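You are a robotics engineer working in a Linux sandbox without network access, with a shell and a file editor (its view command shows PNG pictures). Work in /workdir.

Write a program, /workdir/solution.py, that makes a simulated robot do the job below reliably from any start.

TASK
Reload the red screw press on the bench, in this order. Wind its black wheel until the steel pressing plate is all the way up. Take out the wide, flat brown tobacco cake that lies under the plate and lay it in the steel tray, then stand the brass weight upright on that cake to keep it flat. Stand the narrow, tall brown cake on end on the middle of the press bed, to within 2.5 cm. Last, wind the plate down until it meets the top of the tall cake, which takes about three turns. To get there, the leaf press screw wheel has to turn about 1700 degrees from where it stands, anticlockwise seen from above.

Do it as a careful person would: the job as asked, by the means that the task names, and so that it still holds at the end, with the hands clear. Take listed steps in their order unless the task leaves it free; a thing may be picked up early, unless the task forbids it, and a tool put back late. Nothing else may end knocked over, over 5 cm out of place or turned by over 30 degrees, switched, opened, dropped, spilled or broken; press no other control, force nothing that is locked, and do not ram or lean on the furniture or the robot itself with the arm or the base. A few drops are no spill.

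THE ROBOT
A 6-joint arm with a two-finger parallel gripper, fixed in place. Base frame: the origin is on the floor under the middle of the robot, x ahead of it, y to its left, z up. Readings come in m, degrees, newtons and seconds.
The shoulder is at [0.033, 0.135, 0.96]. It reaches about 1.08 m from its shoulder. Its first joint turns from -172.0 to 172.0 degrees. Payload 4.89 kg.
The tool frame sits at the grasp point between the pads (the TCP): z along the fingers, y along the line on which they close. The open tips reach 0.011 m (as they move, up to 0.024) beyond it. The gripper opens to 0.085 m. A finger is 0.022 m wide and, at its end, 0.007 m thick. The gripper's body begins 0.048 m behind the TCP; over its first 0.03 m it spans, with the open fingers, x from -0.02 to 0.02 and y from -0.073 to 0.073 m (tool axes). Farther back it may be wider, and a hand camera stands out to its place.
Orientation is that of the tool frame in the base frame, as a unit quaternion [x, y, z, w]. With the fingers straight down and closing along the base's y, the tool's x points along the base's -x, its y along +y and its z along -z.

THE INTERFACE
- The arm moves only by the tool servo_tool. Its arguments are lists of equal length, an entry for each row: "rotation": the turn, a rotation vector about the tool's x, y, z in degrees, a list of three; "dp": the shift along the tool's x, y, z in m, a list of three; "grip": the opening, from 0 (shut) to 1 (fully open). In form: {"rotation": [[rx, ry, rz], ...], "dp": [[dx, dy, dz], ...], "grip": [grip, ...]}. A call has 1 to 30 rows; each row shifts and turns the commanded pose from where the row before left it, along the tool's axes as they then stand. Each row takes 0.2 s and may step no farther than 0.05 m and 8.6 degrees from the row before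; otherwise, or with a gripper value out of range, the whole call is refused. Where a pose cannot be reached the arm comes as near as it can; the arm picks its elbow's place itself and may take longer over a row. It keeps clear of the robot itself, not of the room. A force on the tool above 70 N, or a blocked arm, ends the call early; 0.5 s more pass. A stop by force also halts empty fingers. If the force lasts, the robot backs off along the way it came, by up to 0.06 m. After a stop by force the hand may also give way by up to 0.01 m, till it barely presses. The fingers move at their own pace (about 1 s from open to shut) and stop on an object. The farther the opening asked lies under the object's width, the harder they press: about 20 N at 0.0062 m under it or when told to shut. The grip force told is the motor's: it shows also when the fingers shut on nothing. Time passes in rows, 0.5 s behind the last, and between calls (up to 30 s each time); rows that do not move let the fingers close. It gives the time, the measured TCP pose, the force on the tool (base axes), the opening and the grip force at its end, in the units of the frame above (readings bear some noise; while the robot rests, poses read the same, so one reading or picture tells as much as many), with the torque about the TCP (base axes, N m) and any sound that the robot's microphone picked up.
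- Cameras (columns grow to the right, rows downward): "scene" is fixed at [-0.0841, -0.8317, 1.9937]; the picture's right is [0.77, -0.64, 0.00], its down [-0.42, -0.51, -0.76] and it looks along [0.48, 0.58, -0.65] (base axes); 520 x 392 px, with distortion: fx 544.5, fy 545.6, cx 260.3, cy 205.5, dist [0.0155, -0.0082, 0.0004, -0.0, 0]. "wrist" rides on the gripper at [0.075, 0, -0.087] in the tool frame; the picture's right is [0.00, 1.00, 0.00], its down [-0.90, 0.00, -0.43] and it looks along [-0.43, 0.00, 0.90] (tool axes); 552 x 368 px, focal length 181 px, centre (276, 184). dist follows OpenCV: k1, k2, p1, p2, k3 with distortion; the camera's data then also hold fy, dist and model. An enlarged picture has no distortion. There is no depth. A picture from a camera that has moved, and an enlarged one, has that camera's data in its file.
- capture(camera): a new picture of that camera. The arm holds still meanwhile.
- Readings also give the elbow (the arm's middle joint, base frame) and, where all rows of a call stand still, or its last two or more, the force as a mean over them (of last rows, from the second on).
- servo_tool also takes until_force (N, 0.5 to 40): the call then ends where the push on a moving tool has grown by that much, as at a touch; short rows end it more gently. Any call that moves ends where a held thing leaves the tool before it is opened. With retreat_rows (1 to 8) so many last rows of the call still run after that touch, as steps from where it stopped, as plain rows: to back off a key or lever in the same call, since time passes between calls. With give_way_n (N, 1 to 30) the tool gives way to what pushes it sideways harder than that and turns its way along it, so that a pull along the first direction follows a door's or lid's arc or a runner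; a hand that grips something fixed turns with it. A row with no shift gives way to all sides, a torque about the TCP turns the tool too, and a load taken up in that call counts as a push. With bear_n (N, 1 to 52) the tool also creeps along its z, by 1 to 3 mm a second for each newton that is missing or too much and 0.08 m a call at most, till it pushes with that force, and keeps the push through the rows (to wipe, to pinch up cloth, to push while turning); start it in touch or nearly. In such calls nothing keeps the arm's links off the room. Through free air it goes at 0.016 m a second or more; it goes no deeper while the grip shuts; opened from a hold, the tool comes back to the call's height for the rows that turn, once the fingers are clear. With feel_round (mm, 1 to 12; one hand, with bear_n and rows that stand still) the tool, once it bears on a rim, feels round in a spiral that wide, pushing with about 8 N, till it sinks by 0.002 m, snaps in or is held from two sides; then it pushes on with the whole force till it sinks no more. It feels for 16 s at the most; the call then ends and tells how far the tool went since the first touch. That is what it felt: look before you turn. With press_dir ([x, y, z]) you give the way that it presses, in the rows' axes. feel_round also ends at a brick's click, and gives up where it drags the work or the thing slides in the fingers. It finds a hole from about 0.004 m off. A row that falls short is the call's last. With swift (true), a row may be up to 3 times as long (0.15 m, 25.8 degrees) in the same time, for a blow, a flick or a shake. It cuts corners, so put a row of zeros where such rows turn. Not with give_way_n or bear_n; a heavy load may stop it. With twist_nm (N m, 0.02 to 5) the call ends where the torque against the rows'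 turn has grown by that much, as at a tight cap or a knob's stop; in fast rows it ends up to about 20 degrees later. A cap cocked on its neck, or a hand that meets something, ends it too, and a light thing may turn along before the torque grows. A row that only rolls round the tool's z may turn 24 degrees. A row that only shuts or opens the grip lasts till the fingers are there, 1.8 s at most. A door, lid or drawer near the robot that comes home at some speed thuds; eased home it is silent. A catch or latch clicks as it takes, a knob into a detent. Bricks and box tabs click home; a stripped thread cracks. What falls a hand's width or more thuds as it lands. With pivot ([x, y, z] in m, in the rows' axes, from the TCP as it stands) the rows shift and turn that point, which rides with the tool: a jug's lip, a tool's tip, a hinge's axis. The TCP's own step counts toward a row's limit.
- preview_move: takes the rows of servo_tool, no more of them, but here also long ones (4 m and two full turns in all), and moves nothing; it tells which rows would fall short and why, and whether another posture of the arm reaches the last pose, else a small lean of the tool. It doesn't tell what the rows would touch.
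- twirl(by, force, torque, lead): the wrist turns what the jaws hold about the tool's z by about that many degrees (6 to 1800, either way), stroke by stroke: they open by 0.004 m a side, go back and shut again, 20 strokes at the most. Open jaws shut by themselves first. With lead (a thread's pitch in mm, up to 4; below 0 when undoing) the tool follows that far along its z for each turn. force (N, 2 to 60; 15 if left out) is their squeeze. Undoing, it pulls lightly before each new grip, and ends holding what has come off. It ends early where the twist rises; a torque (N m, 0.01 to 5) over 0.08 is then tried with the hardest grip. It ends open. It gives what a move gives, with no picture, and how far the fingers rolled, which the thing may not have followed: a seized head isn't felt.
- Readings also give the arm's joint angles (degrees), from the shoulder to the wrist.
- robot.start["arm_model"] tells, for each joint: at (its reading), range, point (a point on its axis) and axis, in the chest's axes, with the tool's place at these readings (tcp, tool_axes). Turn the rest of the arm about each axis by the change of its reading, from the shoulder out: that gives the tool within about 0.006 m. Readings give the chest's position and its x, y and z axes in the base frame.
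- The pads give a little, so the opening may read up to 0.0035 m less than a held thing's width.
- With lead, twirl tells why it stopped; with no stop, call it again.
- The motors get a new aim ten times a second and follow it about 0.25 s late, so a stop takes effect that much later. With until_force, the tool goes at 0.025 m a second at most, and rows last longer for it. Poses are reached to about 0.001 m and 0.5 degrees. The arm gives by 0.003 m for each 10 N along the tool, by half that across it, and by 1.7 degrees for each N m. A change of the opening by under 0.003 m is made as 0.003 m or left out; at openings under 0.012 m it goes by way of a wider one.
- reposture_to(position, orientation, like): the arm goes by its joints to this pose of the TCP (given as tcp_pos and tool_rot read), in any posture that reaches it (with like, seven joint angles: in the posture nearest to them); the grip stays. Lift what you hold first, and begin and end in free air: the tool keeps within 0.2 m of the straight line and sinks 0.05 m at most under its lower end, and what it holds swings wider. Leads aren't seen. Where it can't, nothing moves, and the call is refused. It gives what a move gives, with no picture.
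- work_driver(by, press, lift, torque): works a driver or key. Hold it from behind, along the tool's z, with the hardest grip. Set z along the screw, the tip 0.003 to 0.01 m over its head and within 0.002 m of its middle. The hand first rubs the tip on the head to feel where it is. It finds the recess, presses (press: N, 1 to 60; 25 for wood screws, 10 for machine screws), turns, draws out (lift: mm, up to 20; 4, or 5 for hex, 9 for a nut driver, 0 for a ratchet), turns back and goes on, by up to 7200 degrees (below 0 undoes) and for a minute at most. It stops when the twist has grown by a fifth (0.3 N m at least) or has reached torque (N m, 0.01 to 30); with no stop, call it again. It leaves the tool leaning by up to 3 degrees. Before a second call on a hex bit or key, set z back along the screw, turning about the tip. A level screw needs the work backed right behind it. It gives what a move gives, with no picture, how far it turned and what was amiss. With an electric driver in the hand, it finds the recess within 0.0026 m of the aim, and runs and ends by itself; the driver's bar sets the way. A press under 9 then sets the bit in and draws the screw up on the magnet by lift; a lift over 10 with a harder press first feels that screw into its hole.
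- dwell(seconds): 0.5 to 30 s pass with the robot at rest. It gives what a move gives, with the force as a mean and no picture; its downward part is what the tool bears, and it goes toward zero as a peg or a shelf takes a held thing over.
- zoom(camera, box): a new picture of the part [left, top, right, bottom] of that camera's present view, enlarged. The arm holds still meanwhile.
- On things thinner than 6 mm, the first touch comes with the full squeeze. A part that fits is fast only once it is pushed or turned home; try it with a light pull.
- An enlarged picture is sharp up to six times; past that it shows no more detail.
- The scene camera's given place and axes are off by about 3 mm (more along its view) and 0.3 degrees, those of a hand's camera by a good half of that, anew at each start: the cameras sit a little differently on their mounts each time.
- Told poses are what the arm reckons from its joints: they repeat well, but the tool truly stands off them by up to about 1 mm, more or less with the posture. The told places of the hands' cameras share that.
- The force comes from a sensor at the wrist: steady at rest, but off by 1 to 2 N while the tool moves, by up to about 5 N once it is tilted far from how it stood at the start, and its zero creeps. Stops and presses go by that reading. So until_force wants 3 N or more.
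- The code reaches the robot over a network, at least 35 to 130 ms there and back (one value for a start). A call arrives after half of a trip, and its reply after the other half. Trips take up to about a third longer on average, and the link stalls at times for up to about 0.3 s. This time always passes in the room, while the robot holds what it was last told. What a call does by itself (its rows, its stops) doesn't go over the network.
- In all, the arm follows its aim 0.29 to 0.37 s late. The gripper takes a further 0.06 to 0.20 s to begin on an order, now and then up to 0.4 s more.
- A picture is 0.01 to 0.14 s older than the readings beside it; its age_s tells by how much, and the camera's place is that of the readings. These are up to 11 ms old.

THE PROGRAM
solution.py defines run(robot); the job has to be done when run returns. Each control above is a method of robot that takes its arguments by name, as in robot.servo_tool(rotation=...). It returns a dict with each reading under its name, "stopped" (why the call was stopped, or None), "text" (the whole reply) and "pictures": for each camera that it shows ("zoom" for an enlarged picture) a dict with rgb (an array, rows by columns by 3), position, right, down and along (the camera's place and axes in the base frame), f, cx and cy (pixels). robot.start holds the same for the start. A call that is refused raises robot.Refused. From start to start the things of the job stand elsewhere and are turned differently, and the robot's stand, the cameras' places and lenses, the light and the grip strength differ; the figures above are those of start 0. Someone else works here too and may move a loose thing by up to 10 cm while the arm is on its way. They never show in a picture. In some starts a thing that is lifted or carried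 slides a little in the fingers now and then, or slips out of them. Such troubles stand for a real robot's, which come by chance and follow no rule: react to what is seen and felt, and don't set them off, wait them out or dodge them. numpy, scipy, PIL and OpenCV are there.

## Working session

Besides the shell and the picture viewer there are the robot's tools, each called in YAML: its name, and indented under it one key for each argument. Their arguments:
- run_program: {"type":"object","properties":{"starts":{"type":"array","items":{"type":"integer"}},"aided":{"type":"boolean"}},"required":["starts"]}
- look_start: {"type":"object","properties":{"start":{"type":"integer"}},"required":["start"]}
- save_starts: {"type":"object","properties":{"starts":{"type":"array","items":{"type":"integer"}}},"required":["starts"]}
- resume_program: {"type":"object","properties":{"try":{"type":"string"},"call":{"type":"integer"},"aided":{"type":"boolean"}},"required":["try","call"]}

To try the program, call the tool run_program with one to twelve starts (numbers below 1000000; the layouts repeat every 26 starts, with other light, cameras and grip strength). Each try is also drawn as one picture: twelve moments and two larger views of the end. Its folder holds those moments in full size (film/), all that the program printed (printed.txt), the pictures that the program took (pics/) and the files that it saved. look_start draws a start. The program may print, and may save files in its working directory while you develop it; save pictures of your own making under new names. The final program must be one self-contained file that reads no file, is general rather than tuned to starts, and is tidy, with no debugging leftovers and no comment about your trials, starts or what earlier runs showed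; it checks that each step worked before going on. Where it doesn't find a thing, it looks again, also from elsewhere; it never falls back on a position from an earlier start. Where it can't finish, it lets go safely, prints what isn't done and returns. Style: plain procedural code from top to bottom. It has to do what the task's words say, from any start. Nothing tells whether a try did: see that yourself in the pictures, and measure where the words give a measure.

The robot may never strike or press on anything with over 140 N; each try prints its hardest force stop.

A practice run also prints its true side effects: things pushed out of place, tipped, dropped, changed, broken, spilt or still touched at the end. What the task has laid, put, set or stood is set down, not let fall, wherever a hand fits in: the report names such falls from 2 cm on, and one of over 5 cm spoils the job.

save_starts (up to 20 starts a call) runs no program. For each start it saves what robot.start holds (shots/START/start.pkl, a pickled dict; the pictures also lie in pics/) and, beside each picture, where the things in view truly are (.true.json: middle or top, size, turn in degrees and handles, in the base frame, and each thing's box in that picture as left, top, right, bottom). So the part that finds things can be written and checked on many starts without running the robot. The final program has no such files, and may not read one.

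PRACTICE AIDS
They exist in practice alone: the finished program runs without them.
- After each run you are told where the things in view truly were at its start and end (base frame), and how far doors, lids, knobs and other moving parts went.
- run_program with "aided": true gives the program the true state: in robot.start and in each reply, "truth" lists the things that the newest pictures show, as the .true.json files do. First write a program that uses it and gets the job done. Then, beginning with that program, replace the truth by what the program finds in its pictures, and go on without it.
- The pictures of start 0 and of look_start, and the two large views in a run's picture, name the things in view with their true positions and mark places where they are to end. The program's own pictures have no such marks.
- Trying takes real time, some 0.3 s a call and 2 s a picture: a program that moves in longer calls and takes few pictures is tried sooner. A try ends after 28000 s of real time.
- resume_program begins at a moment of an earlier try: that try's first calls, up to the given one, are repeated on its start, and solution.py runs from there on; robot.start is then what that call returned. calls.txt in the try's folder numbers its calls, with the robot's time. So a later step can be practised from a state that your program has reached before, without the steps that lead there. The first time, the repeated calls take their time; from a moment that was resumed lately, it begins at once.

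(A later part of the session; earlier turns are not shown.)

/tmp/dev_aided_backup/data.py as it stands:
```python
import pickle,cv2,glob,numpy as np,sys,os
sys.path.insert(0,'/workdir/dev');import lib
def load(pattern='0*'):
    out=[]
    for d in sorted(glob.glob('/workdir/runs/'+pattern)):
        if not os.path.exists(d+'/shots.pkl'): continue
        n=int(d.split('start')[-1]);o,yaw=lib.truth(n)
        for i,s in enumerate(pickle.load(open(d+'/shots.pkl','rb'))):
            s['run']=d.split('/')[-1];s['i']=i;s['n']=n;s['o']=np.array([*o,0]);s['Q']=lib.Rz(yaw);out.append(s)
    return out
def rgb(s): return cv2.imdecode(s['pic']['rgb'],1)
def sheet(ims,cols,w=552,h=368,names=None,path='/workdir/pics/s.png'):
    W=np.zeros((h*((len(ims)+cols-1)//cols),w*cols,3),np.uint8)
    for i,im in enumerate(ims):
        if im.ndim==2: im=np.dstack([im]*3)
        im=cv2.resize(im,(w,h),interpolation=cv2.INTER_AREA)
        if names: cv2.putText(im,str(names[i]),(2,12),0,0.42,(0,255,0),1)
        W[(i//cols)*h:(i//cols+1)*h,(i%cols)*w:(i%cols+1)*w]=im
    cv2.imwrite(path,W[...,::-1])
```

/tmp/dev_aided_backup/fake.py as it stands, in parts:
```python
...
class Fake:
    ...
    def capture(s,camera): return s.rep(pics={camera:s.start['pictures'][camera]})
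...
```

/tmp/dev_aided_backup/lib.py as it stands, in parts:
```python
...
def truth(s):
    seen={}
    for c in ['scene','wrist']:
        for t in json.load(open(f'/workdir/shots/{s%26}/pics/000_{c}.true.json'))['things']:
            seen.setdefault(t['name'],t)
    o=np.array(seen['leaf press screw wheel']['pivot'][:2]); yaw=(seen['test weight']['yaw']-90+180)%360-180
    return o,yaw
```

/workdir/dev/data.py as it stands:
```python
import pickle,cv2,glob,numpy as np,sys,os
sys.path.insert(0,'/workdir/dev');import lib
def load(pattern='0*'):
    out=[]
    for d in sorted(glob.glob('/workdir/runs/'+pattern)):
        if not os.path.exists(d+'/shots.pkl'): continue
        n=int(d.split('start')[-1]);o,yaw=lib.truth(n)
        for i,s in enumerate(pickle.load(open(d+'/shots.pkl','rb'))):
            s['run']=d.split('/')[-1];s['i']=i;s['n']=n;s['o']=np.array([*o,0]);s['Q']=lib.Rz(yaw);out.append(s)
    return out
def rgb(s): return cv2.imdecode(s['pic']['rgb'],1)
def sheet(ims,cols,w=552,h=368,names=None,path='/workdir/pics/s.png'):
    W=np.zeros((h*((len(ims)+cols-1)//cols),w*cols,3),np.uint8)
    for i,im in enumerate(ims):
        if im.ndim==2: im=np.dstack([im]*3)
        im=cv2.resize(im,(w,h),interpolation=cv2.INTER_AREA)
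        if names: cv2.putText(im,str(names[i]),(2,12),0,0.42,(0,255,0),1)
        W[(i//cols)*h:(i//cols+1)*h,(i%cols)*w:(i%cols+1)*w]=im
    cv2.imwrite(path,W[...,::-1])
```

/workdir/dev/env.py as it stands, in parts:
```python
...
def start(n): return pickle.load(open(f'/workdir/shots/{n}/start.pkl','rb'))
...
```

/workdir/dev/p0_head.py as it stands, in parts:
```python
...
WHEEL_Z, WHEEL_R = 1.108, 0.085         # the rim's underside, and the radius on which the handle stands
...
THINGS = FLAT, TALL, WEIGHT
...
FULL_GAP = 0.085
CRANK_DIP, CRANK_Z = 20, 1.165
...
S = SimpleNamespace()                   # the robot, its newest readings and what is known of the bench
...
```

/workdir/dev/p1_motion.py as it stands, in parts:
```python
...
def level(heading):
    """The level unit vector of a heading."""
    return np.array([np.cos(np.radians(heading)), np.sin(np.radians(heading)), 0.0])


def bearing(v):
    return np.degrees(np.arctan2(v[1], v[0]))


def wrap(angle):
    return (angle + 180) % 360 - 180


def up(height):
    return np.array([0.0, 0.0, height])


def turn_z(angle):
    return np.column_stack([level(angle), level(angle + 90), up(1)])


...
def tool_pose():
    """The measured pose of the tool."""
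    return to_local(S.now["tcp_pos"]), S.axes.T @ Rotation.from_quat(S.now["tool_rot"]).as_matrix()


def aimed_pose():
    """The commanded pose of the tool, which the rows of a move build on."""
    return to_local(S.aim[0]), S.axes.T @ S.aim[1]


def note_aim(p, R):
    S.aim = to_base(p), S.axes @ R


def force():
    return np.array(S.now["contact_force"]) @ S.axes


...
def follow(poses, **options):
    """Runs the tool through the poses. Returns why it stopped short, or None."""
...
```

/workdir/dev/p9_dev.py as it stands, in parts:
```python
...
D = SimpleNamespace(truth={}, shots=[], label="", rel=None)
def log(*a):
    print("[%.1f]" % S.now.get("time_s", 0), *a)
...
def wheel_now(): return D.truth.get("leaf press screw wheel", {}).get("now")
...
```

```bash
cd /workdir; for s in 0 1 22; do echo == $s; cat runs/014_start$s/log.txt | grep -E "turn|STOP|handle|released|plate|travel" | head -60; done
```

```text
== 0
[0.0] STEP wind the plate up
[17.4]   plate 0.8804999999999983 err 0.5
[20.2]   handle 9.809354664577697 err -0.2
[29.9] turn 80.0 wheel 1627.3 Ft 4.5 Fr 9.1 False 0.0176 [0. 0.]
[33.5] turn 240.0 wheel 1461.9 Ft 2.4 Fr -4.9 False 0.0173 [0.  1.1]
[39.2] turn 540.0 wheel 1160.5 Ft 4.1 Fr 0.3 False 0.0176 [0.2 1.6]
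[45.0] turn 840.0 wheel 865.8 Ft 5.3 Fr 18.9 False 0.0176 [0.2 1.6]
[50.8] turn 1140.0 wheel 563.1 Ft 3.1 Fr -1.3 False 0.0176 [-1.3  3.4]
[56.5] turn 1440.0 wheel 261.4 Ft 3.2 Fr 4.1 False 0.0176 [-1.3  3.2]
[58.5] turn 1510.0 wheel 194.4 Ft 4.7 Fr -0.6 False 0.0176 [-0.9  3.3]
[62.2] turn 1550.0 wheel 155.5 Ft -1.9 Fr 3.5 True 0.0176 [-0.9  3.2]
[63.2] turn 1551.5 wheel 155.3 Ft 3.9 Fr 2.6 False 0.0176 [-0.9  3.2]
[64.1] turn 1553.0 wheel 154.3 Ft 4.6 Fr 3.5 False 0.0176 [-0.9  3.2]
[65.1] turn 1554.5 wheel 152.8 Ft 4.8 Fr 4.0 False 0.0176 [-0.9  3.2]
[68.1] turn 1581.2 wheel 121.3 Ft -1.6 Fr 0.8 True 0.0176 [-0.9  3.2]
[69.1] turn 1582.7 wheel 121.1 Ft 2.6 Fr -0.5 False 0.0176 [-0.9  3.2]
[70.0] turn 1584.2 wheel 120.0 Ft 5.0 Fr 0.8 False 0.0176 [-0.9  3.2]
[71.0] turn 1585.7 wheel 118.9 Ft 5.9 Fr 0.4 False 0.0176 [-0.9  3.2]
[74.7] turn 1630.7 wheel 73.8 Ft 3.8 Fr -0.3 False 0.0176 [-0.9  3.2]
[78.5] turn 1675.7 wheel 31.3 Ft 4.1 Fr 6.0 False 0.0173 [-0.9  3.2]
[81.2] turn 1697.7 wheel 7.3 Ft -3.7 Fr 0.5 True 0.0173 [-0.9  3.2]
[82.1] turn 1699.2 wheel 7.2 Ft 1.3 Fr 3.0 False 0.0173 [-0.9  3.2]
[83.1] turn 1700.7 wheel 5.8 Ft 3.5 Fr 2.9 False 0.0173 [-0.9  3.2]
[84.0] turn 1702.2 wheel 4.4 Ft 3.2 Fr 2.7 False 0.0173 [-0.9  3.2]
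[85.6] turn 1705.8 wheel 0.0 Ft 0.4 Fr 1.5 True 0.0173 [-0.9  3.2]
[86.5] turn 1707.3 wheel -0.0 Ft 3.6 Fr 3.0 False 0.0173 [-0.9  3.2]
[87.5] turn 1708.8 wheel -0.0 Ft 11.5 Fr 2.0 False 0.0173 [-0.9  3.2]
[93.3] released -0.0
[95.5]   plate 0.9234999999999935 err 1.0
[232.4] STEP wind the plate down
[235.2]   plate 0.9239999999999935 err 1.5
[239.7]   handle -89.52540429745564 err 0.5
[251.3] turn 80.0 wheel 75.9 Ft 5.2 Fr 7.8 False 0.0176 [0. 0.]
[254.8] turn 240.0 wheel 233.3 Ft 4.0 Fr 28.2 False 0.0168 [-0.9 -0.2]
[260.6] turn 540.0 wheel 535.6 Ft 2.1 Fr -2.4 False 0.0173 [2.  1.5]
[266.3] turn 840.0 wheel 838.1 Ft 3.7 Fr -0.8 False 0.0176 [2.  1.3]
[270.3] turn 1030.0 wheel 1028.6 Ft 3.8 Fr -0.1 False 0.0173 [2.1 1.2]
[274.0] turn 1075.0 wheel 1073.1 Ft 3.3 Fr -2.5 False 0.0176 [2.1 1.2]
[277.1] turn 1101.3 wheel 1097.5 Ft 4.1 Fr -0.2 True 0.0173 [2.1 1.2]
[278.1] turn 1102.8 wheel 1097.6 Ft 8.8 Fr -2.4 False 0.0173 [2.1 1.2]
[279.1] turn 1104.3 wheel 1098.4 Ft 11.8 Fr -4.2 False 0.0173 [2.1 1.2]
[285.2] released 1093.8
[287.4]   plate 0.8969999999999965 err 1.8
== 1
[0.0] STEP wind the plate up
[17.1]   plate 0.8804999999999983 err 0.5
[19.6]   handle 9.727771947103161 err -0.3
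[29.1] turn 80.0 wheel 1625.7 Ft 7.1 Fr -1.4 False 0.0175 [0. 0.]
[32.5] turn 240.0 wheel 1462.3 Ft 5.9 Fr -5.0 False 0.0175 [-0.  -0.2]
[38.2] turn 540.0 wheel 1162.3 Ft 4.2 Fr 13.3 False 0.0175 [0.2 0.4]
[43.8] turn 840.0 wheel 867.8 Ft 6.8 Fr 6.4 False 0.0175 [-1.4  0.1]
[49.5] turn 1140.0 wheel 562.7 Ft 6.7 Fr -0.5 False 0.0175 [-1.9  0.7]
[55.1] turn 1440.0 wheel 262.9 Ft 5.0 Fr 17.3 False 0.0173 [-1.9  0.7]
[57.4] turn 1530.0 wheel 175.2 Ft 4.0 Fr -1.5 False 0.0175 [0.2 1. ]
[60.9] turn 1568.0 wheel 138.9 Ft -4.5 Fr 2.9 True 0.0175 [0.2 0.8]
[61.7] turn 1569.5 wheel 138.7 Ft -0.1 Fr 3.1 False 0.0175 [0.2 0.8]
[62.5] turn 1571.0 wheel 138.0 Ft 3.1 Fr 1.5 False 0.0175 [0.2 0.8]
[63.4] turn 1572.5 wheel 137.0 Ft 4.5 Fr 1.2 False 0.0175 [0.2 0.8]
[65.4] turn 1585.8 wheel 119.9 Ft -5.0 Fr 2.3 True 0.0175 [0.2 0.8]
[66.3] turn 1587.3 wheel 119.7 Ft -2.2 Fr 0.5 False 0.0175 [0.2 0.8]
[67.1] turn 1588.8 wheel 119.1 Ft 2.0 Fr 2.0 False 0.0175 [0.2 0.8]
[68.0] turn 1590.3 wheel 118.0 Ft 4.3 Fr 2.1 False 0.0175 [0.2 0.8]
[70.9] turn 1616.7 wheel 85.1 Ft -7.2 Fr 1.3 True 0.0175 [0.2 0.8]
[71.8] turn 1618.2 wheel 85.6 Ft -2.4 Fr 1.3 False 0.0175 [0.2 0.8]
[72.6] turn 1619.7 wheel 85.0 Ft 1.5 Fr 0.8 False 0.0175 [0.2 0.8]
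[73.5] turn 1621.2 wheel 84.0 Ft 4.3 Fr 1.2 False 0.0175 [0.2 0.8]
[77.1] turn 1666.2 wheel 40.0 Ft 6.7 Fr 6.8 False 0.0175 [0.2 0.8]
[80.7] turn 1702.2 wheel 0.7 Ft -2.5 Fr 1.2 True 0.0173 [0.2 0.8]
[81.6] turn 1703.7 wheel 0.3 Ft 1.7 Fr 1.5 False 0.0173 [0.2 0.8]
[82.4] turn 1705.2 wheel -0.0 Ft 5.3 Fr 3.1 False 0.0173 [0.2 0.8]
[83.3] turn 1706.7 wheel -0.0 Ft 12.7 Fr 3.8 False 0.0173 [0.2 0.8]
[88.9] released 0.0
[91.2]   plate 0.9234999999999935 err 1.0
[219.4] STEP wind the plate down
[222.1]   plate 0.9239999999999935 err 1.5
[226.3]   handle -88.95641028648922 err 1.0
[235.5] turn 80.0 wheel 77.1 Ft 4.9 Fr 1.0 False 0.0175 [0. 0.]
[238.9] turn 240.0 wheel 236.3 Ft 4.7 Fr 27.0 False 0.0173 [-0.1 -0. ]
[244.6] turn 540.0 wheel 531.9 Ft 3.6 Fr 4.4 False 0.0187 [2.7 1.6]
[250.2] turn 840.0 wheel 836.9 Ft 3.7 Fr -4.5 False 0.0173 [2.6 2.2]
[253.9] turn 1010.0 wheel 1009.5 Ft 4.5 Fr 6.4 False 0.0173 [3.1 1.9]
[257.5] turn 1055.0 wheel 1051.7 Ft 3.8 Fr -2.8 False 0.0173 [3.8 1.7]
[261.2] turn 1100.0 wheel 1092.6 Ft 7.5 Fr 9.1 False 0.0173 [3.8 1.7]
[262.9] turn 1104.0 wheel 1098.2 Ft 8.2 Fr 2.1 True 0.0175 [3.8 1.7]
[263.7] turn 1105.5 wheel 1098.5 Ft 11.4 Fr 0.4 False 0.0175 [3.8 1.7]
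[269.0] released 1094.8
[272.7]   plate 0.8964999999999965 err 1.4
== 22
[0.0] STEP wind the plate up
[17.0]   plate 0.8799999999999983 err -0.0
[20.6]   handle 10.391004411974917 err 0.4
[30.5] turn 80.0 wheel 1625.3 Ft 5.5 Fr 0.1 False 0.0177 [0. 0.]
[34.1] turn 240.0 wheel 1460.3 Ft 6.3 Fr -4.4 False 0.0177 [-0.  0.]
[39.8] turn 540.0 wheel 1160.0 Ft 4.5 Fr 15.5 False 0.0177 [0.2 0.5]
[45.5] turn 840.0 wheel 866.9 Ft 6.9 Fr 8.4 False 0.0177 [-1.7  0.2]
[51.3] turn 1140.0 wheel 562.7 Ft 6.4 Fr -1.5 False 0.0177 [-2.3  0.9]
[57.2] turn 1440.0 wheel 262.2 Ft 3.9 Fr 18.6 False 0.0173 [-2.4  0.8]
[60.0] turn 1550.0 wheel 156.1 Ft 5.8 Fr 5.6 False 0.0177 [-0.2  1.2]
[62.9] turn 1576.0 wheel 129.4 Ft -3.5 Fr 1.6 True 0.0177 [-0.5  1.8]
[63.8] turn 1577.5 wheel 129.3 Ft 0.3 Fr 2.3 False 0.0177 [-0.5  1.8]
[64.7] turn 1579.0 wheel 128.5 Ft 5.9 Fr 3.7 False 0.0177 [-0.5  1.8]
[65.7] turn 1580.5 wheel 127.4 Ft 6.7 Fr 3.4 False 0.0177 [-0.5  1.8]
[68.2] turn 1600.8 wheel 101.9 Ft -5.2 Fr -0.7 True 0.0177 [-0.5  1.8]
[69.2] turn 1602.3 wheel 101.6 Ft -0.4 Fr -0.3 False 0.0177 [-0.5  1.8]
[70.1] turn 1603.8 wheel 101.0 Ft 3.2 Fr 0.3 False 0.0177 [-0.5  1.8]
[71.1] turn 1605.3 wheel 100.3 Ft 5.0 Fr 1.7 False 0.0177 [-0.5  1.8]
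[74.8] turn 1650.3 wheel 54.6 Ft 5.6 Fr 8.8 False 0.0177 [-0.5  1.8]
[78.5] turn 1695.3 wheel 9.3 Ft 2.8 Fr 13.0 False 0.0173 [-0.5  1.8]
[80.3] turn 1702.0 wheel -0.0 Ft 2.2 Fr 3.1 True 0.0173 [-0.5  1.8]
[81.2] turn 1703.5 wheel -0.0 Ft 4.6 Fr 3.2 False 0.0173 [-0.5  1.8]
[82.2] turn 1705.0 wheel -0.0 Ft 11.4 Fr 2.8 False 0.0173 [-0.5  1.8]
[87.8] released 0.0
[90.3]   plate 0.9239999999999935 err 1.5
[145.8] travel [-0.2933 -0.1736  0.9235] room -1.0000 enough 0.0180 1
Stopped: there is no clear way for the arm. Not done: stand the weight on it, stand the tall cake on the bed, wind the plate down, check the tray.
```

```bash
cd /workdir; ls runs/014_start2 runs/014_start2/film; sed -n 10,40p runs/014_start2/calls.txt | cut -c1-300
```

```text
runs/014_start2:
calls.txt
film
film.png
log.txt
pics
printed.txt
shots.pkl
solution.py

runs/014_start2/film:
00_0s.png
01_19s.png
02_46s.png
03_64s.png
04_81s.png
05_105s.png
06_126s.png
07_157s.png
08_185s.png
09_220s.png
10_275s.png
11_325s.png
10 19.4 s zoom
11 22.0 s servo_tool
12 25.1 s servo_tool
13 27.1 s servo_tool
14 29.2 s servo_tool
15 32.7 s servo_tool
16 38.9 s servo_tool
17 40.0 s servo_tool
18 40.9 s servo_tool
19 41.8 s servo_tool
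20 42.7 s servo_tool
21 46.5 s servo_tool
22 50.2 s servo_tool
23 52.9 s servo_tool
24 53.8 s servo_tool
25 54.7 s servo_tool
26 55.5 s servo_tool
27 57.6 s servo_tool
28 58.5 s servo_tool
29 59.4 s servo_tool
30 60.3 s servo_tool
31 62.1 s servo_tool
32 63.0 s servo_tool
33 63.9 s servo_tool
34 64.8 s servo_tool
35 66.7 s servo_tool
36 69.0 s servo_tool
37 69.8 s servo_tool
38 70.7 s servo_tool
39 72.9 s servo_tool
40 73.8 s servo_tool
```

```bash
cd /workdir; cat > dev/mkexp.py <<'E'
"""python3 dev/mkexp.py RUN CALL EXPERIMENT.py: builds a solution.py for resume_program; the experiment defines run()."""
import sys,pickle,base64
run,call,exp=sys.argv[1],int(sys.argv[2]),sys.argv[3]
src=''.join(open('/workdir/dev/'+f).read() for f in ['p0_head.py','p1_motion.py','p2_vision.py','p3_task.py'])
shots=pickle.load(open(f'/workdir/runs/{run}/shots.pkl','rb'))
later=[s for s in shots if s['call']>=call and 'state' in s and 'arm' in s['state']]
s=later[0] if later else shots[-1]
print('state from call',s['call'],'t',s['label'],'held',s['state'].get('held'),s['state'].get('foot'))
blob=base64.b64encode(pickle.dumps(s['state'])).decode()
src+=f'''
def resume(robot):
    import pickle, base64
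    vars(S).update(pickle.loads(base64.b64decode("{blob}")))
    S.robot, S.now = robot, robot.start
    if S.held is not None: S.held = [t for t in THINGS if t.name == S.held.name][0]
    S.grip = min(1.0, robot.start["finger_gap"] / FULL_GAP) if robot.start["grip_force"] < 5 else 0.0
    note_aim(*tool_pose())
'''+open(exp).read()+open('/workdir/dev/p9_dev.py').read()
open('/workdir/solution.py','w').write(src)
E
cat > dev/x4.py <<'E'
def run(robot):
    resume(robot)
    angle = 10.3; middle = up(CRANK_Z); R = aimed_pose()[1]; un = force()
    log(D.truth.get("leaf press screw wheel"))
    for k in range(30):
        angles = np.linspace(angle, angle + 24, 3)[1:]
        st = follow([(middle + WHEEL_R * level(a), R) for a in angles]); angle += 24
        F = force() - un; p = tool_pose()[0]
        w = 1710 - wheel_now()
        rel = (middle + WHEEL_R * level(w) - p) @ tool_pose()[1]
        log("a %.0f wheel %.1f Ft %.1f Fr %.1f Fz %.1f" % (angle, w, -F @ level(angle + 90), F @ level(angle), F[2]), "rel", (rel * 1000).round(1), S.now["finger_gap"], S.now["grip_force"], np.round(S.now["ft_torque"], 2), bool(st))
        if k % 3 == 0: S.robot.capture(camera="wrist")
E
python3 dev/mkexp.py 014_start2 13 dev/x4.py
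```

```text
state from call 42 t 0.0 held None {'tall cake': array([-0.22125449,  0.01767595,  0.82      ]), 'weight': array([-0.22942118, -0.13100745,  0.82      ])}
```

resume_program:
  try: "014_start2"
  call: 13
  aided: true

```text
start 2: the program ran to its end; ended at 60 s after 40 calls; force stops 0; side effects: leafpress screw is still touched; picture: runs/015_start2/film.png
truly, at the start (base frame, m): leaf press screw wheel middle [0.686, -0.359, 1.119], turned to 1700.0 degrees (shut 0.0, open 2240.0); parts tray top [0.467, -0.523, 0.824], turned 135.0 degrees; test weight middle [0.424, -0.283, 0.851], turned 45.0 degrees; pressed tobacco cake middle [0.537, -0.184, 0.842], turned 45.0 degrees
truly, at the end (base frame, m): leaf press screw wheel middle [0.686, -0.359, 1.119], turned to 981.8 degrees (shut 0.0, open 2240.0); pressed tobacco cake middle [0.679, -0.354, 0.862], turned 45.0 degrees; parts tray top [0.467, -0.523, 0.824], turned 135.0 degrees; test weight middle [0.424, -0.283, 0.851], turned 45.0 degrees; pressed tobacco cake middle [0.537, -0.184, 0.842], turned 45.0 degrees; leaf press platen middle [0.679, -0.354, 0.915], slid to 0.0245 (shut 0.0, open 0.056)
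truly, parts that move: leaf press screw wheel turns from 0 (shut) to 2240 (open) degrees: 1700 at the start, 981.8 to 1700 on the way, 981.8 at the end; leaf press platen slides from 0 (shut) to 56 (open) mm: 42.5 at the start, 24.5 to 42.5 on the way, 24.5 at the end; gloves drawer slides from 0 (shut) to 348 (open) mm: 0 at the start, 0 to 0 on the way, 0 at the end; leaf press needle turns from 0 (shut) to 180 (open) degrees: -0 at the start, -0 to -0 on the way, -0 at the end
```

```bash
cd /workdir; cat runs/015_start2/log.txt | cut -c1-400; python3 - <<'E'
import sys;sys.path.insert(0,'dev')
from data import *
A=[s for s in load('015*') if s['cam']=='wrist']
sheet([rgb(s) for s in A][:12],3,names=[s['label'] for s in A])
E
```

```text
[27.1] {'name': 'leaf press screw wheel', 'centre': [0.686, -0.359, 1.119], 'handles': [[0.749, -0.402, 1.154]], 'moves': 'turns', 'axis': [0.0, 0.0, -1.0], 'pivot': [0.679, -0.354, 1.096], 'now': 1699.3, 'shut_open': [0.0, 2240.0]}
[28.2] a 34 wheel 33.3 Ft 6.0 Fr 0.6 Fz -0.5 rel [ 0.3 -0.4 -1.3] 0.0175 43.4 [0.31 0.2  0.89] False
[29.4] a 58 wheel 56.8 Ft 4.2 Fr -0.8 Fz -0.4 rel [ 0.6 -0.3 -0.1] 0.0175 43.5 [0.24 0.19 0.73] False
[30.5] a 82 wheel 79.5 Ft 6.9 Fr -3.1 Fz -1.2 rel [ 0.8 -0.5  1.4] 0.0171 43.6 [0.25 0.11 0.93] False
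[31.6] a 106 wheel 102.0 Ft 7.6 Fr -0.8 Fz -0.9 rel [ 1.5 -0.5  3.3] 0.0175 43.8 [0.39 0.15 0.92] False
[32.7] a 130 wheel 123.9 Ft 6.5 Fr 3.0 Fz 0.9 rel [ 2.3 -0.3  6. ] 0.0175 44.0 [0.27 0.12 0.81] False
[33.8] a 154 wheel 147.3 Ft 6.7 Fr 14.3 Fz -0.1 rel [ 3.6 -0.6  9. ] 0.0175 43.5 [0.35 0.23 0.9 ] False
[34.9] a 178 wheel 172.8 Ft 9.6 Fr 17.3 Fz -0.4 rel [ 2.8 -0.5  7. ] 0.0175 43.5 [0.34 0.28 1.01] False
[36.0] a 202 wheel 200.4 Ft 4.3 Fr 9.3 Fz -0.6 rel [ 1.1 -0.6  3.3] 0.0175 43.6 [0.41 0.27 0.68] False
[37.1] a 226 wheel 223.7 Ft 7.9 Fr 1.5 Fz 0.6 rel [ 0.1 -0.6 -0.1] 0.0171 44.2 [0.3  0.22 0.84] False
[38.2] a 250 wheel 246.2 Ft 7.8 Fr -4.6 Fz -1.0 rel [-1.1 -0.6 -3.2] 0.0171 44.1 [0.24 0.09 0.85] False
[39.3] a 274 wheel 268.9 Ft 6.2 Fr -1.7 Fz 0.4 rel [-2.4 -0.4 -5.7] 0.0175 43.5 [0.34 0.25 0.73] False
[40.4] a 298 wheel 291.3 Ft 4.8 Fr 5.1 Fz -0.1 rel [-3.3 -0.2 -8.7] 0.0175 43.3 [0.67 0.23 0.76] False
[41.5] a 322 wheel 313.5 Ft 7.6 Fr 16.8 Fz -0.4 rel [ -4.4  -0.2 -12.2] 0.0194 40.8 [0.41 0.3  1.  ] False
[42.7] a 346 wheel 337.7 Ft 11.0 Fr 33.1 Fz 0.4 rel [ -5.2  -0.2 -15. ] 0.0205 38.5 [0.14 0.17 1.23] False
[43.8] a 370 wheel 368.3 Ft 5.9 Fr 27.2 Fz 3.5 rel [-3.9 -0.2 -9.3] 0.0171 43.8 [ 0.34 -0.01  0.93] False
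[44.9] a 394 wheel 394.7 Ft 4.5 Fr 13.2 Fz 0.9 rel [-2.1 -0.2 -5. ] 0.0171 43.7 [0.31 0.08 0.78] False
[46.0] a 418 wheel 417.7 Ft 4.9 Fr 2.8 Fz 0.9 rel [-1.2 -0.2 -1.6] 0.0171 43.6 [0.39 0.12 0.82] False
[47.1] a 442 wheel 440.1 Ft 6.1 Fr -1.0 Fz 0.3 rel [-0.3 -0.2  0.8] 0.0171 43.7 [0.3  0.17 0.84] False
[48.2] a 466 wheel 462.2 Ft 7.2 Fr -2.7 Fz 0.7 rel [ 0.4 -0.2  2.9] 0.0175 43.7 [0.35 0.15 0.99] False
[49.4] a 490 wheel 484.7 Ft 6.5 Fr 2.6 Fz 2.8 rel [ 1.5 -0.6  5.6] 0.0175 43.4 [0.3  0.12 0.86] False
[50.4] a 514 wheel 507.9 Ft 6.6 Fr 12.7 Fz 0.0 rel [ 2.3 -0.6  8.2] 0.0175 43.6 [0.31 0.17 0.87] False
[51.5] a 538 wheel 533.0 Ft 9.6 Fr 15.0 Fz -0.6 rel [ 1.8 -0.6  7. ] 0.0175 44.0 [0.3  0.18 1.05] False
[52.7] a 562 wheel 560.6 Ft 5.5 Fr 8.6 Fz -1.1 rel [ 0.2 -0.5  3.2] 0.0175 43.8 [0.31 0.18 0.59] False
[53.7] a 586 wheel 583.6 Ft 7.3 Fr 2.7 Fz 0.1 rel [-0.8 -0.6  0.3] 0.0171 44.1 [0.36 0.18 0.88] False
[54.8] a 610 wheel 606.1 Ft 8.5 Fr -3.6 Fz 1.7 rel [-1.8 -0.3 -2.5] 0.0171 44.0 [0.29 0.18 0.89] False
[56.0] a 634 wheel 628.6 Ft 5.7 Fr -2.0 Fz 2.0 rel [-2.8 -0.5 -5.2] 0.0171 43.8 [0.35 0.22 0.76] False
[57.0] a 658 wheel 651.1 Ft 5.2 Fr 4.4 Fz 0.1 rel [-4.1 -0.3 -8.3] 0.0175 43.6 [0.61 0.27 0.75] False
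[58.1] a 682 wheel 673.8 Ft 7.2 Fr 16.0 Fz 0.9 rel [ -5.   -0.2 -11.2] 0.0186 41.5 [0.49 0.33 0.94] False
[59.3] a 706 wheel 698.0 Ft 11.2 Fr 32.1 Fz 2.5 rel [ -5.9  -0.3 -14.5] 0.0201 38.9 [0.2  0.27 1.3 ] False
[60.4] a 730 wheel 728.1 Ft 6.2 Fr 24.7 Fz 3.5 rel [-4.3  0.  -8.7] 0.0171 43.4 [0.42 0.1  0.92] False
```

View /workdir/pics/s.png

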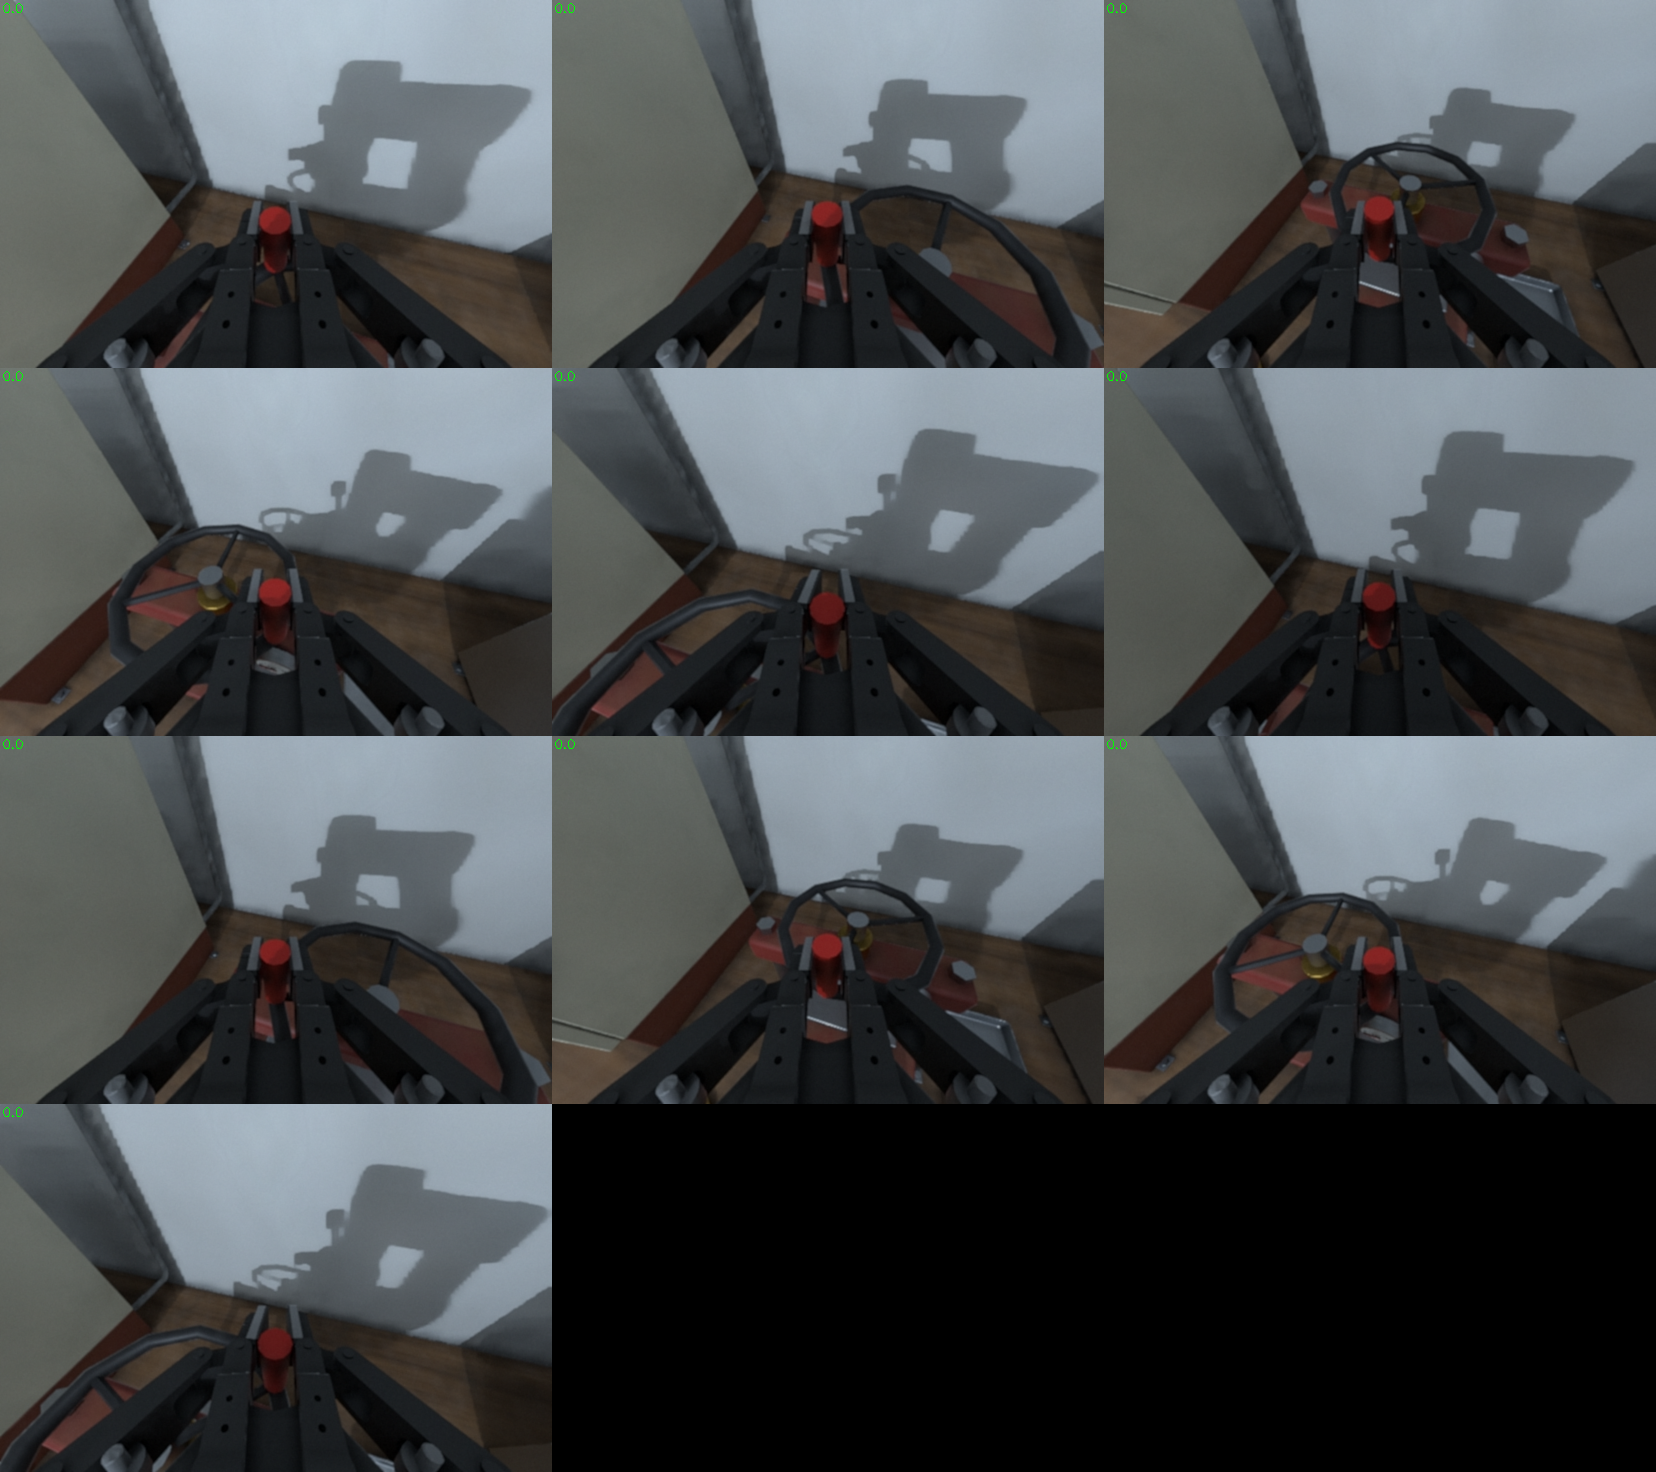

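```bash
cd /workdir; cat > dev/x4.py <<'E'
def run(robot):
    resume(robot)
    angle = 10.3; middle = up(CRANK_Z); R = aimed_pose()[1]; un = force(); heading = bearing(R[:, 2]); log(heading)
    for way, A, ph, b in ((1, 0.007, 10, 0.003), (1, 0.007, -15, 0.003), (1, 0.009, 0, 0.003), (1, 0.005, 0, 0.003), (-1, 0.007, 0, 0.003), (-1, 0.007, -15, 0.003)):
        log("====", way, A, ph, b)
        for k in range(16):
            angles = np.linspace(angle, angle + way * 24, 3)[1:]
            st = follow([(middle + WHEEL_R * level(a) + (A * np.cos(np.radians(way * (a - heading) - ph)) - b) * level(heading), R) for a in angles]); angle += way * 24
            F = force() - un; p = tool_pose()[0]
            w = 1710 - wheel_now()
            rel = (middle + WHEEL_R * level(w) - p) @ turn_z(heading)
            log("phi %4.0f lag %5.1f Ft %5.1f Fr %5.1f Fz %4.1f depth %5.1f" % (wrap(way * (angle - heading)), way * (angle - w), -way * F @ level(angle + 90), F @ level(angle), F[2], rel[0] * 1000), S.now["finger_gap"], S.now["grip_force"], bool(st))
E
python3 dev/mkexp.py 014_start2 13 dev/x4.py
```

```text
state from call 42 t 0.0 held None {'tall cake': array([-0.22125449,  0.01767595,  0.82      ]), 'weight': array([-0.22942118, -0.13100745,  0.82      ])}
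```

resume_program:
  try: "014_start2"
  call: 13
  aided: true

```text
start 2: the program ran to its end; ended at 132 s after 96 calls; force stops 0; side effects: leafpress screw is still touched; picture: runs/016_start2/film.png
truly, at the start (base frame, m): leaf press screw wheel middle [0.686, -0.359, 1.119], turned to 1700.0 degrees (shut 0.0, open 2240.0); parts tray top [0.467, -0.523, 0.824], turned 135.0 degrees; test weight middle [0.424, -0.283, 0.851], turned 45.0 degrees; pressed tobacco cake middle [0.537, -0.184, 0.842], turned 45.0 degrees
truly, at the end (base frame, m): leaf press screw wheel middle [0.688, -0.351, 1.119], turned to 929.4 degrees (shut 0.0, open 2240.0); pressed tobacco cake middle [0.679, -0.354, 0.862], turned 45.0 degrees; parts tray top [0.467, -0.523, 0.824], turned 135.0 degrees; test weight middle [0.424, -0.283, 0.851], turned 45.0 degrees; pressed tobacco cake middle [0.537, -0.184, 0.842], turned 45.0 degrees; leaf press platen middle [0.679, -0.354, 0.916], slid to 0.0232 (shut 0.0, open 0.056)
truly, parts that move: leaf press screw wheel turns from 0 (shut) to 2240 (open) degrees: 1700 at the start, 166.6 to 1700 on the way, 929.4 at the end; leaf press platen slides from 0 (shut) to 56 (open) mm: 42.5 at the start, 4.2 to 42.5 on the way, 23.2 at the end
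```

```bash
cd /workdir; cat runs/016_start2/log.txt | cut -c1-400
```

```text
[27.1] 15.397722054591533
[27.1] ==== 1 0.007 10 0.003
[28.2] phi   19 lag   1.2 Ft   5.3 Fr  -4.6 Fz -1.5 depth  -3.1 0.0175 43.4 False
[29.3] phi   43 lag   1.0 Ft   4.7 Fr  -0.6 Fz -0.8 depth  -3.4 0.0171 43.4 False
[30.4] phi   67 lag   1.8 Ft   6.4 Fr  -0.1 Fz -0.5 depth  -0.5 0.0171 44.1 False
[31.5] phi   91 lag   2.0 Ft   6.6 Fr  -3.3 Fz -0.4 depth   1.8 0.0175 43.7 False
[32.5] phi  115 lag   2.1 Ft   5.4 Fr  -1.8 Fz -1.0 depth   5.0 0.0175 44.0 False
[33.6] phi  139 lag   2.9 Ft   6.6 Fr  -1.4 Fz -0.5 depth   8.0 0.0175 43.7 False
[34.7] phi  163 lag   3.4 Ft   8.5 Fr   1.1 Fz -0.6 depth  10.3 0.0175 43.5 False
[35.8] phi -173 lag   2.2 Ft   5.8 Fr   3.1 Fz -0.9 depth  10.9 0.0175 43.8 False
[37.0] phi -149 lag   3.0 Ft   6.6 Fr   0.6 Fz -0.5 depth   8.2 0.0175 44.0 False
[38.1] phi -125 lag   4.4 Ft   7.5 Fr  -1.3 Fz -0.4 depth   5.1 0.0175 43.5 False
[39.1] phi -101 lag   3.2 Ft   4.5 Fr   0.7 Fz -0.7 depth   2.0 0.0175 43.6 False
[40.2] phi  -77 lag   3.7 Ft   6.8 Fr   4.5 Fz -0.7 depth  -1.1 0.0171 43.7 False
[41.3] phi  -53 lag   3.4 Ft   6.4 Fr   7.3 Fz -0.5 depth  -3.9 0.0171 43.3 False
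[42.4] phi  -29 lag   2.9 Ft   5.3 Fr  10.7 Fz  0.0 depth  -6.6 0.0171 43.6 False
[43.5] phi   -5 lag   1.8 Ft   6.9 Fr   6.2 Fz -0.8 depth  -6.3 0.0171 43.6 False
[44.5] phi   19 lag   0.9 Ft   5.6 Fr   3.1 Fz -0.2 depth  -5.4 0.0171 43.8 False
[44.5] ==== 1 0.007 -15 0.003
[45.6] phi   43 lag   0.7 Ft   5.2 Fr  -0.3 Fz  0.9 depth  -1.8 0.0171 43.5 False
[46.7] phi   67 lag   1.3 Ft   6.8 Fr  -0.3 Fz -0.5 depth   1.0 0.0171 43.9 False
[47.8] phi   91 lag   0.6 Ft   6.8 Fr  -3.1 Fz  0.1 depth   3.1 0.0175 43.8 False
[48.9] phi  115 lag   1.1 Ft   4.9 Fr  -2.7 Fz  0.4 depth   6.8 0.0175 43.9 False
[50.0] phi  139 lag   2.6 Ft   6.8 Fr  -3.8 Fz -0.4 depth   9.2 0.0175 44.1 False
[51.1] phi  163 lag   3.7 Ft   8.7 Fr   3.3 Fz -0.9 depth  11.8 0.0175 43.7 False
[52.1] phi -173 lag   2.4 Ft   5.7 Fr   2.7 Fz  1.0 depth   9.9 0.0175 43.7 False
[53.2] phi -149 lag   3.1 Ft   7.6 Fr   0.9 Fz -0.7 depth   7.1 0.0175 43.8 False
[54.3] phi -125 lag   3.3 Ft   7.4 Fr  -0.0 Fz -0.8 depth   3.4 0.0175 43.7 False
[55.4] phi -101 lag   2.7 Ft   4.9 Fr   1.8 Fz -0.5 depth   0.3 0.0175 44.0 False
[56.5] phi  -77 lag   2.9 Ft   6.5 Fr   2.3 Fz -0.6 depth  -2.7 0.0171 43.8 False
[57.6] phi  -53 lag   3.1 Ft   6.3 Fr   7.0 Fz -0.9 depth  -6.0 0.0171 43.7 False
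[58.7] phi  -29 lag   2.9 Ft   4.9 Fr  11.2 Fz  0.7 depth  -8.4 0.0171 43.2 False
[59.8] phi   -5 lag   1.9 Ft   6.6 Fr   7.3 Fz  1.2 depth  -6.7 0.0171 43.3 False
[60.8] phi   19 lag   1.2 Ft   6.3 Fr   2.3 Fz -0.2 depth  -4.6 0.0171 44.2 False
[61.9] phi   43 lag   0.7 Ft   4.7 Fr   0.5 Fz  0.7 depth  -2.0 0.0171 43.6 False
[61.9] ==== 1 0.009 0 0.003
[63.0] phi   67 lag   2.1 Ft   6.3 Fr  -2.1 Fz -0.6 depth  -0.1 0.0171 43.6 False
[64.1] phi   91 lag   1.4 Ft   6.3 Fr  -3.5 Fz  0.1 depth   2.3 0.0175 43.8 False
[65.2] phi  115 lag   1.2 Ft   4.6 Fr  -3.7 Fz  0.1 depth   5.5 0.0175 43.4 False
[66.2] phi  139 lag   2.2 Ft   6.2 Fr  -3.2 Fz  1.0 depth   8.6 0.0175 43.5 False
[67.5] phi  163 lag   3.1 Ft   7.9 Fr  -2.6 Fz -0.1 depth  11.2 0.0175 44.1 False
[68.6] phi -173 lag   2.8 Ft   6.7 Fr   1.7 Fz  0.6 depth  11.8 0.0175 44.1 False
[69.7] phi -149 lag   2.8 Ft   7.6 Fr   0.2 Fz -0.5 depth   9.5 0.0175 44.0 False
[70.8] phi -125 lag   3.3 Ft   7.5 Fr   0.0 Fz -0.5 depth   6.5 0.0175 44.3 False
[71.9] phi -101 lag   2.2 Ft   5.0 Fr  -0.0 Fz -0.5 depth   3.5 0.0175 43.5 False
[73.0] phi  -77 lag   1.8 Ft   6.8 Fr   1.3 Fz -0.6 depth   0.1 0.0171 44.0 False
[74.0] phi  -53 lag   1.1 Ft   5.5 Fr   0.3 Fz -0.5 depth  -2.7 0.0175 44.0 False
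[75.1] phi  -29 lag   1.2 Ft   4.4 Fr   0.6 Fz  1.5 depth  -5.8 0.0171 44.1 False
[76.2] phi   -5 lag   1.8 Ft   6.1 Fr   3.3 Fz  0.4 depth  -8.0 0.0171 43.5 False
[77.3] phi   19 lag   0.9 Ft   6.5 Fr   2.0 Fz -0.2 depth  -6.8 0.0171 43.4 False
[78.5] phi   43 lag   0.8 Ft   4.8 Fr   0.6 Fz  0.3 depth  -4.5 0.0171 44.1 False
[79.6] phi   67 lag   0.9 Ft   6.9 Fr   0.3 Fz -0.1 depth  -1.8 0.0171 43.6 False
[79.6] ==== 1 0.005 0 0.003
[80.7] phi   91 lag  -0.1 Ft   6.0 Fr  -2.3 Fz -0.2 depth   0.5 0.0175 43.8 False
[81.8] phi  115 lag   1.1 Ft   3.6 Fr  -3.3 Fz -0.4 depth   3.9 0.0175 44.0 False
[82.9] phi  139 lag   2.5 Ft   6.5 Fr  -1.5 Fz -0.6 depth   6.5 0.0175 43.8 False
[84.0] phi  163 lag   3.4 Ft   8.5 Fr   0.5 Fz -0.4 depth   8.8 0.0175 44.1 False
[85.0] phi -173 lag   2.0 Ft   5.6 Fr   4.5 Fz -0.4 depth   9.0 0.0175 43.9 False
[86.1] phi -149 lag   3.0 Ft   7.9 Fr   0.6 Fz -0.8 depth   5.7 0.0175 43.5 False
[87.2] phi -125 lag   3.8 Ft   7.8 Fr  -2.4 Fz  0.2 depth   2.7 0.0175 43.8 False
[88.3] phi -101 lag   4.1 Ft   6.4 Fr  -0.3 Fz -1.1 depth   0.4 0.0175 44.0 False
[89.4] phi  -77 lag   4.2 Ft   5.9 Fr   3.3 Fz -0.4 depth  -3.1 0.0171 43.9 False
[90.5] phi  -53 lag   5.2 Ft   7.5 Fr  10.1 Fz  1.4 depth  -6.0 0.0171 43.4 False
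[91.5] phi  -29 lag   4.2 Ft   6.4 Fr  15.6 Fz  1.8 depth  -8.2 0.0175 43.5 False
[92.7] phi   -5 lag   1.6 Ft   7.0 Fr   6.8 Fz  1.0 depth  -4.8 0.0171 43.9 False
[93.7] phi   19 lag   0.8 Ft   5.2 Fr   2.7 Fz  0.0 depth  -3.2 0.0175 43.4 False
[94.8] phi   43 lag   1.3 Ft   4.0 Fr  -0.6 Fz  0.7 depth  -0.8 0.0175 43.5 False
[95.9] phi   67 lag   2.3 Ft   6.7 Fr  -2.7 Fz  0.1 depth   1.9 0.0171 43.9 False
[97.0] phi   91 lag   2.9 Ft   6.4 Fr  -3.2 Fz  0.2 depth   4.2 0.0175 43.8 False
[97.0] ==== -1 0.007 0 0.003
[98.1] phi  -67 lag   0.7 Ft   4.5 Fr  -2.5 Fz -0.6 depth   1.4 0.0175 43.9 False
[99.2] phi  -43 lag   1.7 Ft   5.5 Fr  -2.3 Fz -0.3 depth  -1.6 0.0171 43.3 False
[100.2] phi  -19 lag   2.4 Ft   7.5 Fr   2.2 Fz  0.4 depth  -4.5 0.0171 43.4 False
[101.3] phi    5 lag   2.1 Ft   7.2 Fr   3.9 Fz  0.5 depth  -5.4 0.0171 44.1 False
[102.4] phi   29 lag   2.0 Ft   6.1 Fr  -0.9 Fz  1.0 depth  -2.9 0.0171 43.8 False
[103.5] phi   53 lag   2.2 Ft   7.9 Fr   0.2 Fz  1.6 depth  -1.0 0.0175 43.8 False
[104.6] phi   77 lag   1.8 Ft   5.1 Fr   2.4 Fz -0.5 depth   1.3 0.0175 43.8 False
[105.7] phi  101 lag   1.8 Ft   5.5 Fr   0.9 Fz -0.3 depth   4.8 0.0175 44.1 False
[106.8] phi  125 lag   2.1 Ft   6.2 Fr   1.4 Fz  2.2 depth   7.8 0.0175 44.1 False
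[107.8] phi  149 lag   2.2 Ft   5.4 Fr   3.2 Fz  2.0 depth  10.4 0.0175 43.6 False
[108.9] phi  173 lag   1.6 Ft   5.4 Fr   2.6 Fz  1.7 depth  10.8 0.0175 43.6 False
[110.0] phi -163 lag   2.0 Ft   7.1 Fr  -0.4 Fz -0.6 depth   9.3 0.0175 43.9 False
[111.1] phi -139 lag   1.6 Ft   5.7 Fr  -1.1 Fz  2.5 depth   7.4 0.0175 43.9 False
[112.2] phi -115 lag   1.5 Ft   5.0 Fr  -1.5 Fz  1.3 depth   5.6 0.0175 43.8 False
[113.3] phi  -91 lag   2.5 Ft   7.0 Fr  -1.2 Fz  1.7 depth   2.1 0.0175 43.7 False
[114.3] phi  -67 lag   2.4 Ft   5.8 Fr   0.1 Fz  2.3 depth  -0.9 0.0175 43.0 False
[114.3] ==== -1 0.007 -15 0.003
[115.4] phi  -43 lag   2.6 Ft   6.0 Fr   1.0 Fz  0.4 depth  -4.2 0.0171 44.0 False
[116.5] phi  -19 lag   3.5 Ft   9.0 Fr   5.2 Fz  0.0 depth  -6.8 0.0171 43.8 False
[117.6] phi    5 lag   2.2 Ft   6.4 Fr   4.6 Fz  0.9 depth  -5.1 0.0171 43.9 False
[118.8] phi   29 lag   2.1 Ft   6.7 Fr   0.4 Fz  0.5 depth  -2.6 0.0171 43.9 False
[119.9] phi   53 lag   2.1 Ft   7.6 Fr   2.3 Fz  1.2 depth   0.2 0.0175 43.2 False
[121.0] phi   77 lag   1.5 Ft   5.7 Fr   1.6 Fz  3.1 depth   3.2 0.0175 44.3 False
[122.0] phi  101 lag   2.1 Ft   5.1 Fr   1.3 Fz  1.8 depth   6.3 0.0175 43.5 False
[123.1] phi  125 lag   2.6 Ft   6.8 Fr   1.3 Fz  1.5 depth   9.7 0.0175 43.2 False
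[124.2] phi  149 lag   2.6 Ft   5.8 Fr   4.0 Fz  1.7 depth  12.0 0.0175 43.9 False
[125.3] phi  173 lag   1.7 Ft   5.3 Fr   4.7 Fz  2.7 depth  11.5 0.0175 43.8 False
[126.4] phi -163 lag   1.5 Ft   6.4 Fr   2.3 Fz  2.5 depth   9.8 0.0175 44.0 False
[127.5] phi -139 lag   1.4 Ft   4.8 Fr  -1.1 Fz  2.8 depth   6.5 0.0175 43.4 False
[128.6] phi -115 lag   1.5 Ft   6.4 Fr  -1.7 Fz  2.0 depth   4.3 0.0175 43.7 False
[129.6] phi  -91 lag   1.8 Ft   6.3 Fr  -1.3 Fz  1.9 depth   1.6 0.0175 43.6 False
[130.7] phi  -67 lag   2.2 Ft   6.1 Fr  -0.6 Fz  1.4 depth  -2.0 0.0175 43.6 False
[131.8] phi  -43 lag   2.3 Ft   5.2 Fr   2.2 Fz  0.5 depth  -5.3 0.0171 43.2 False
```

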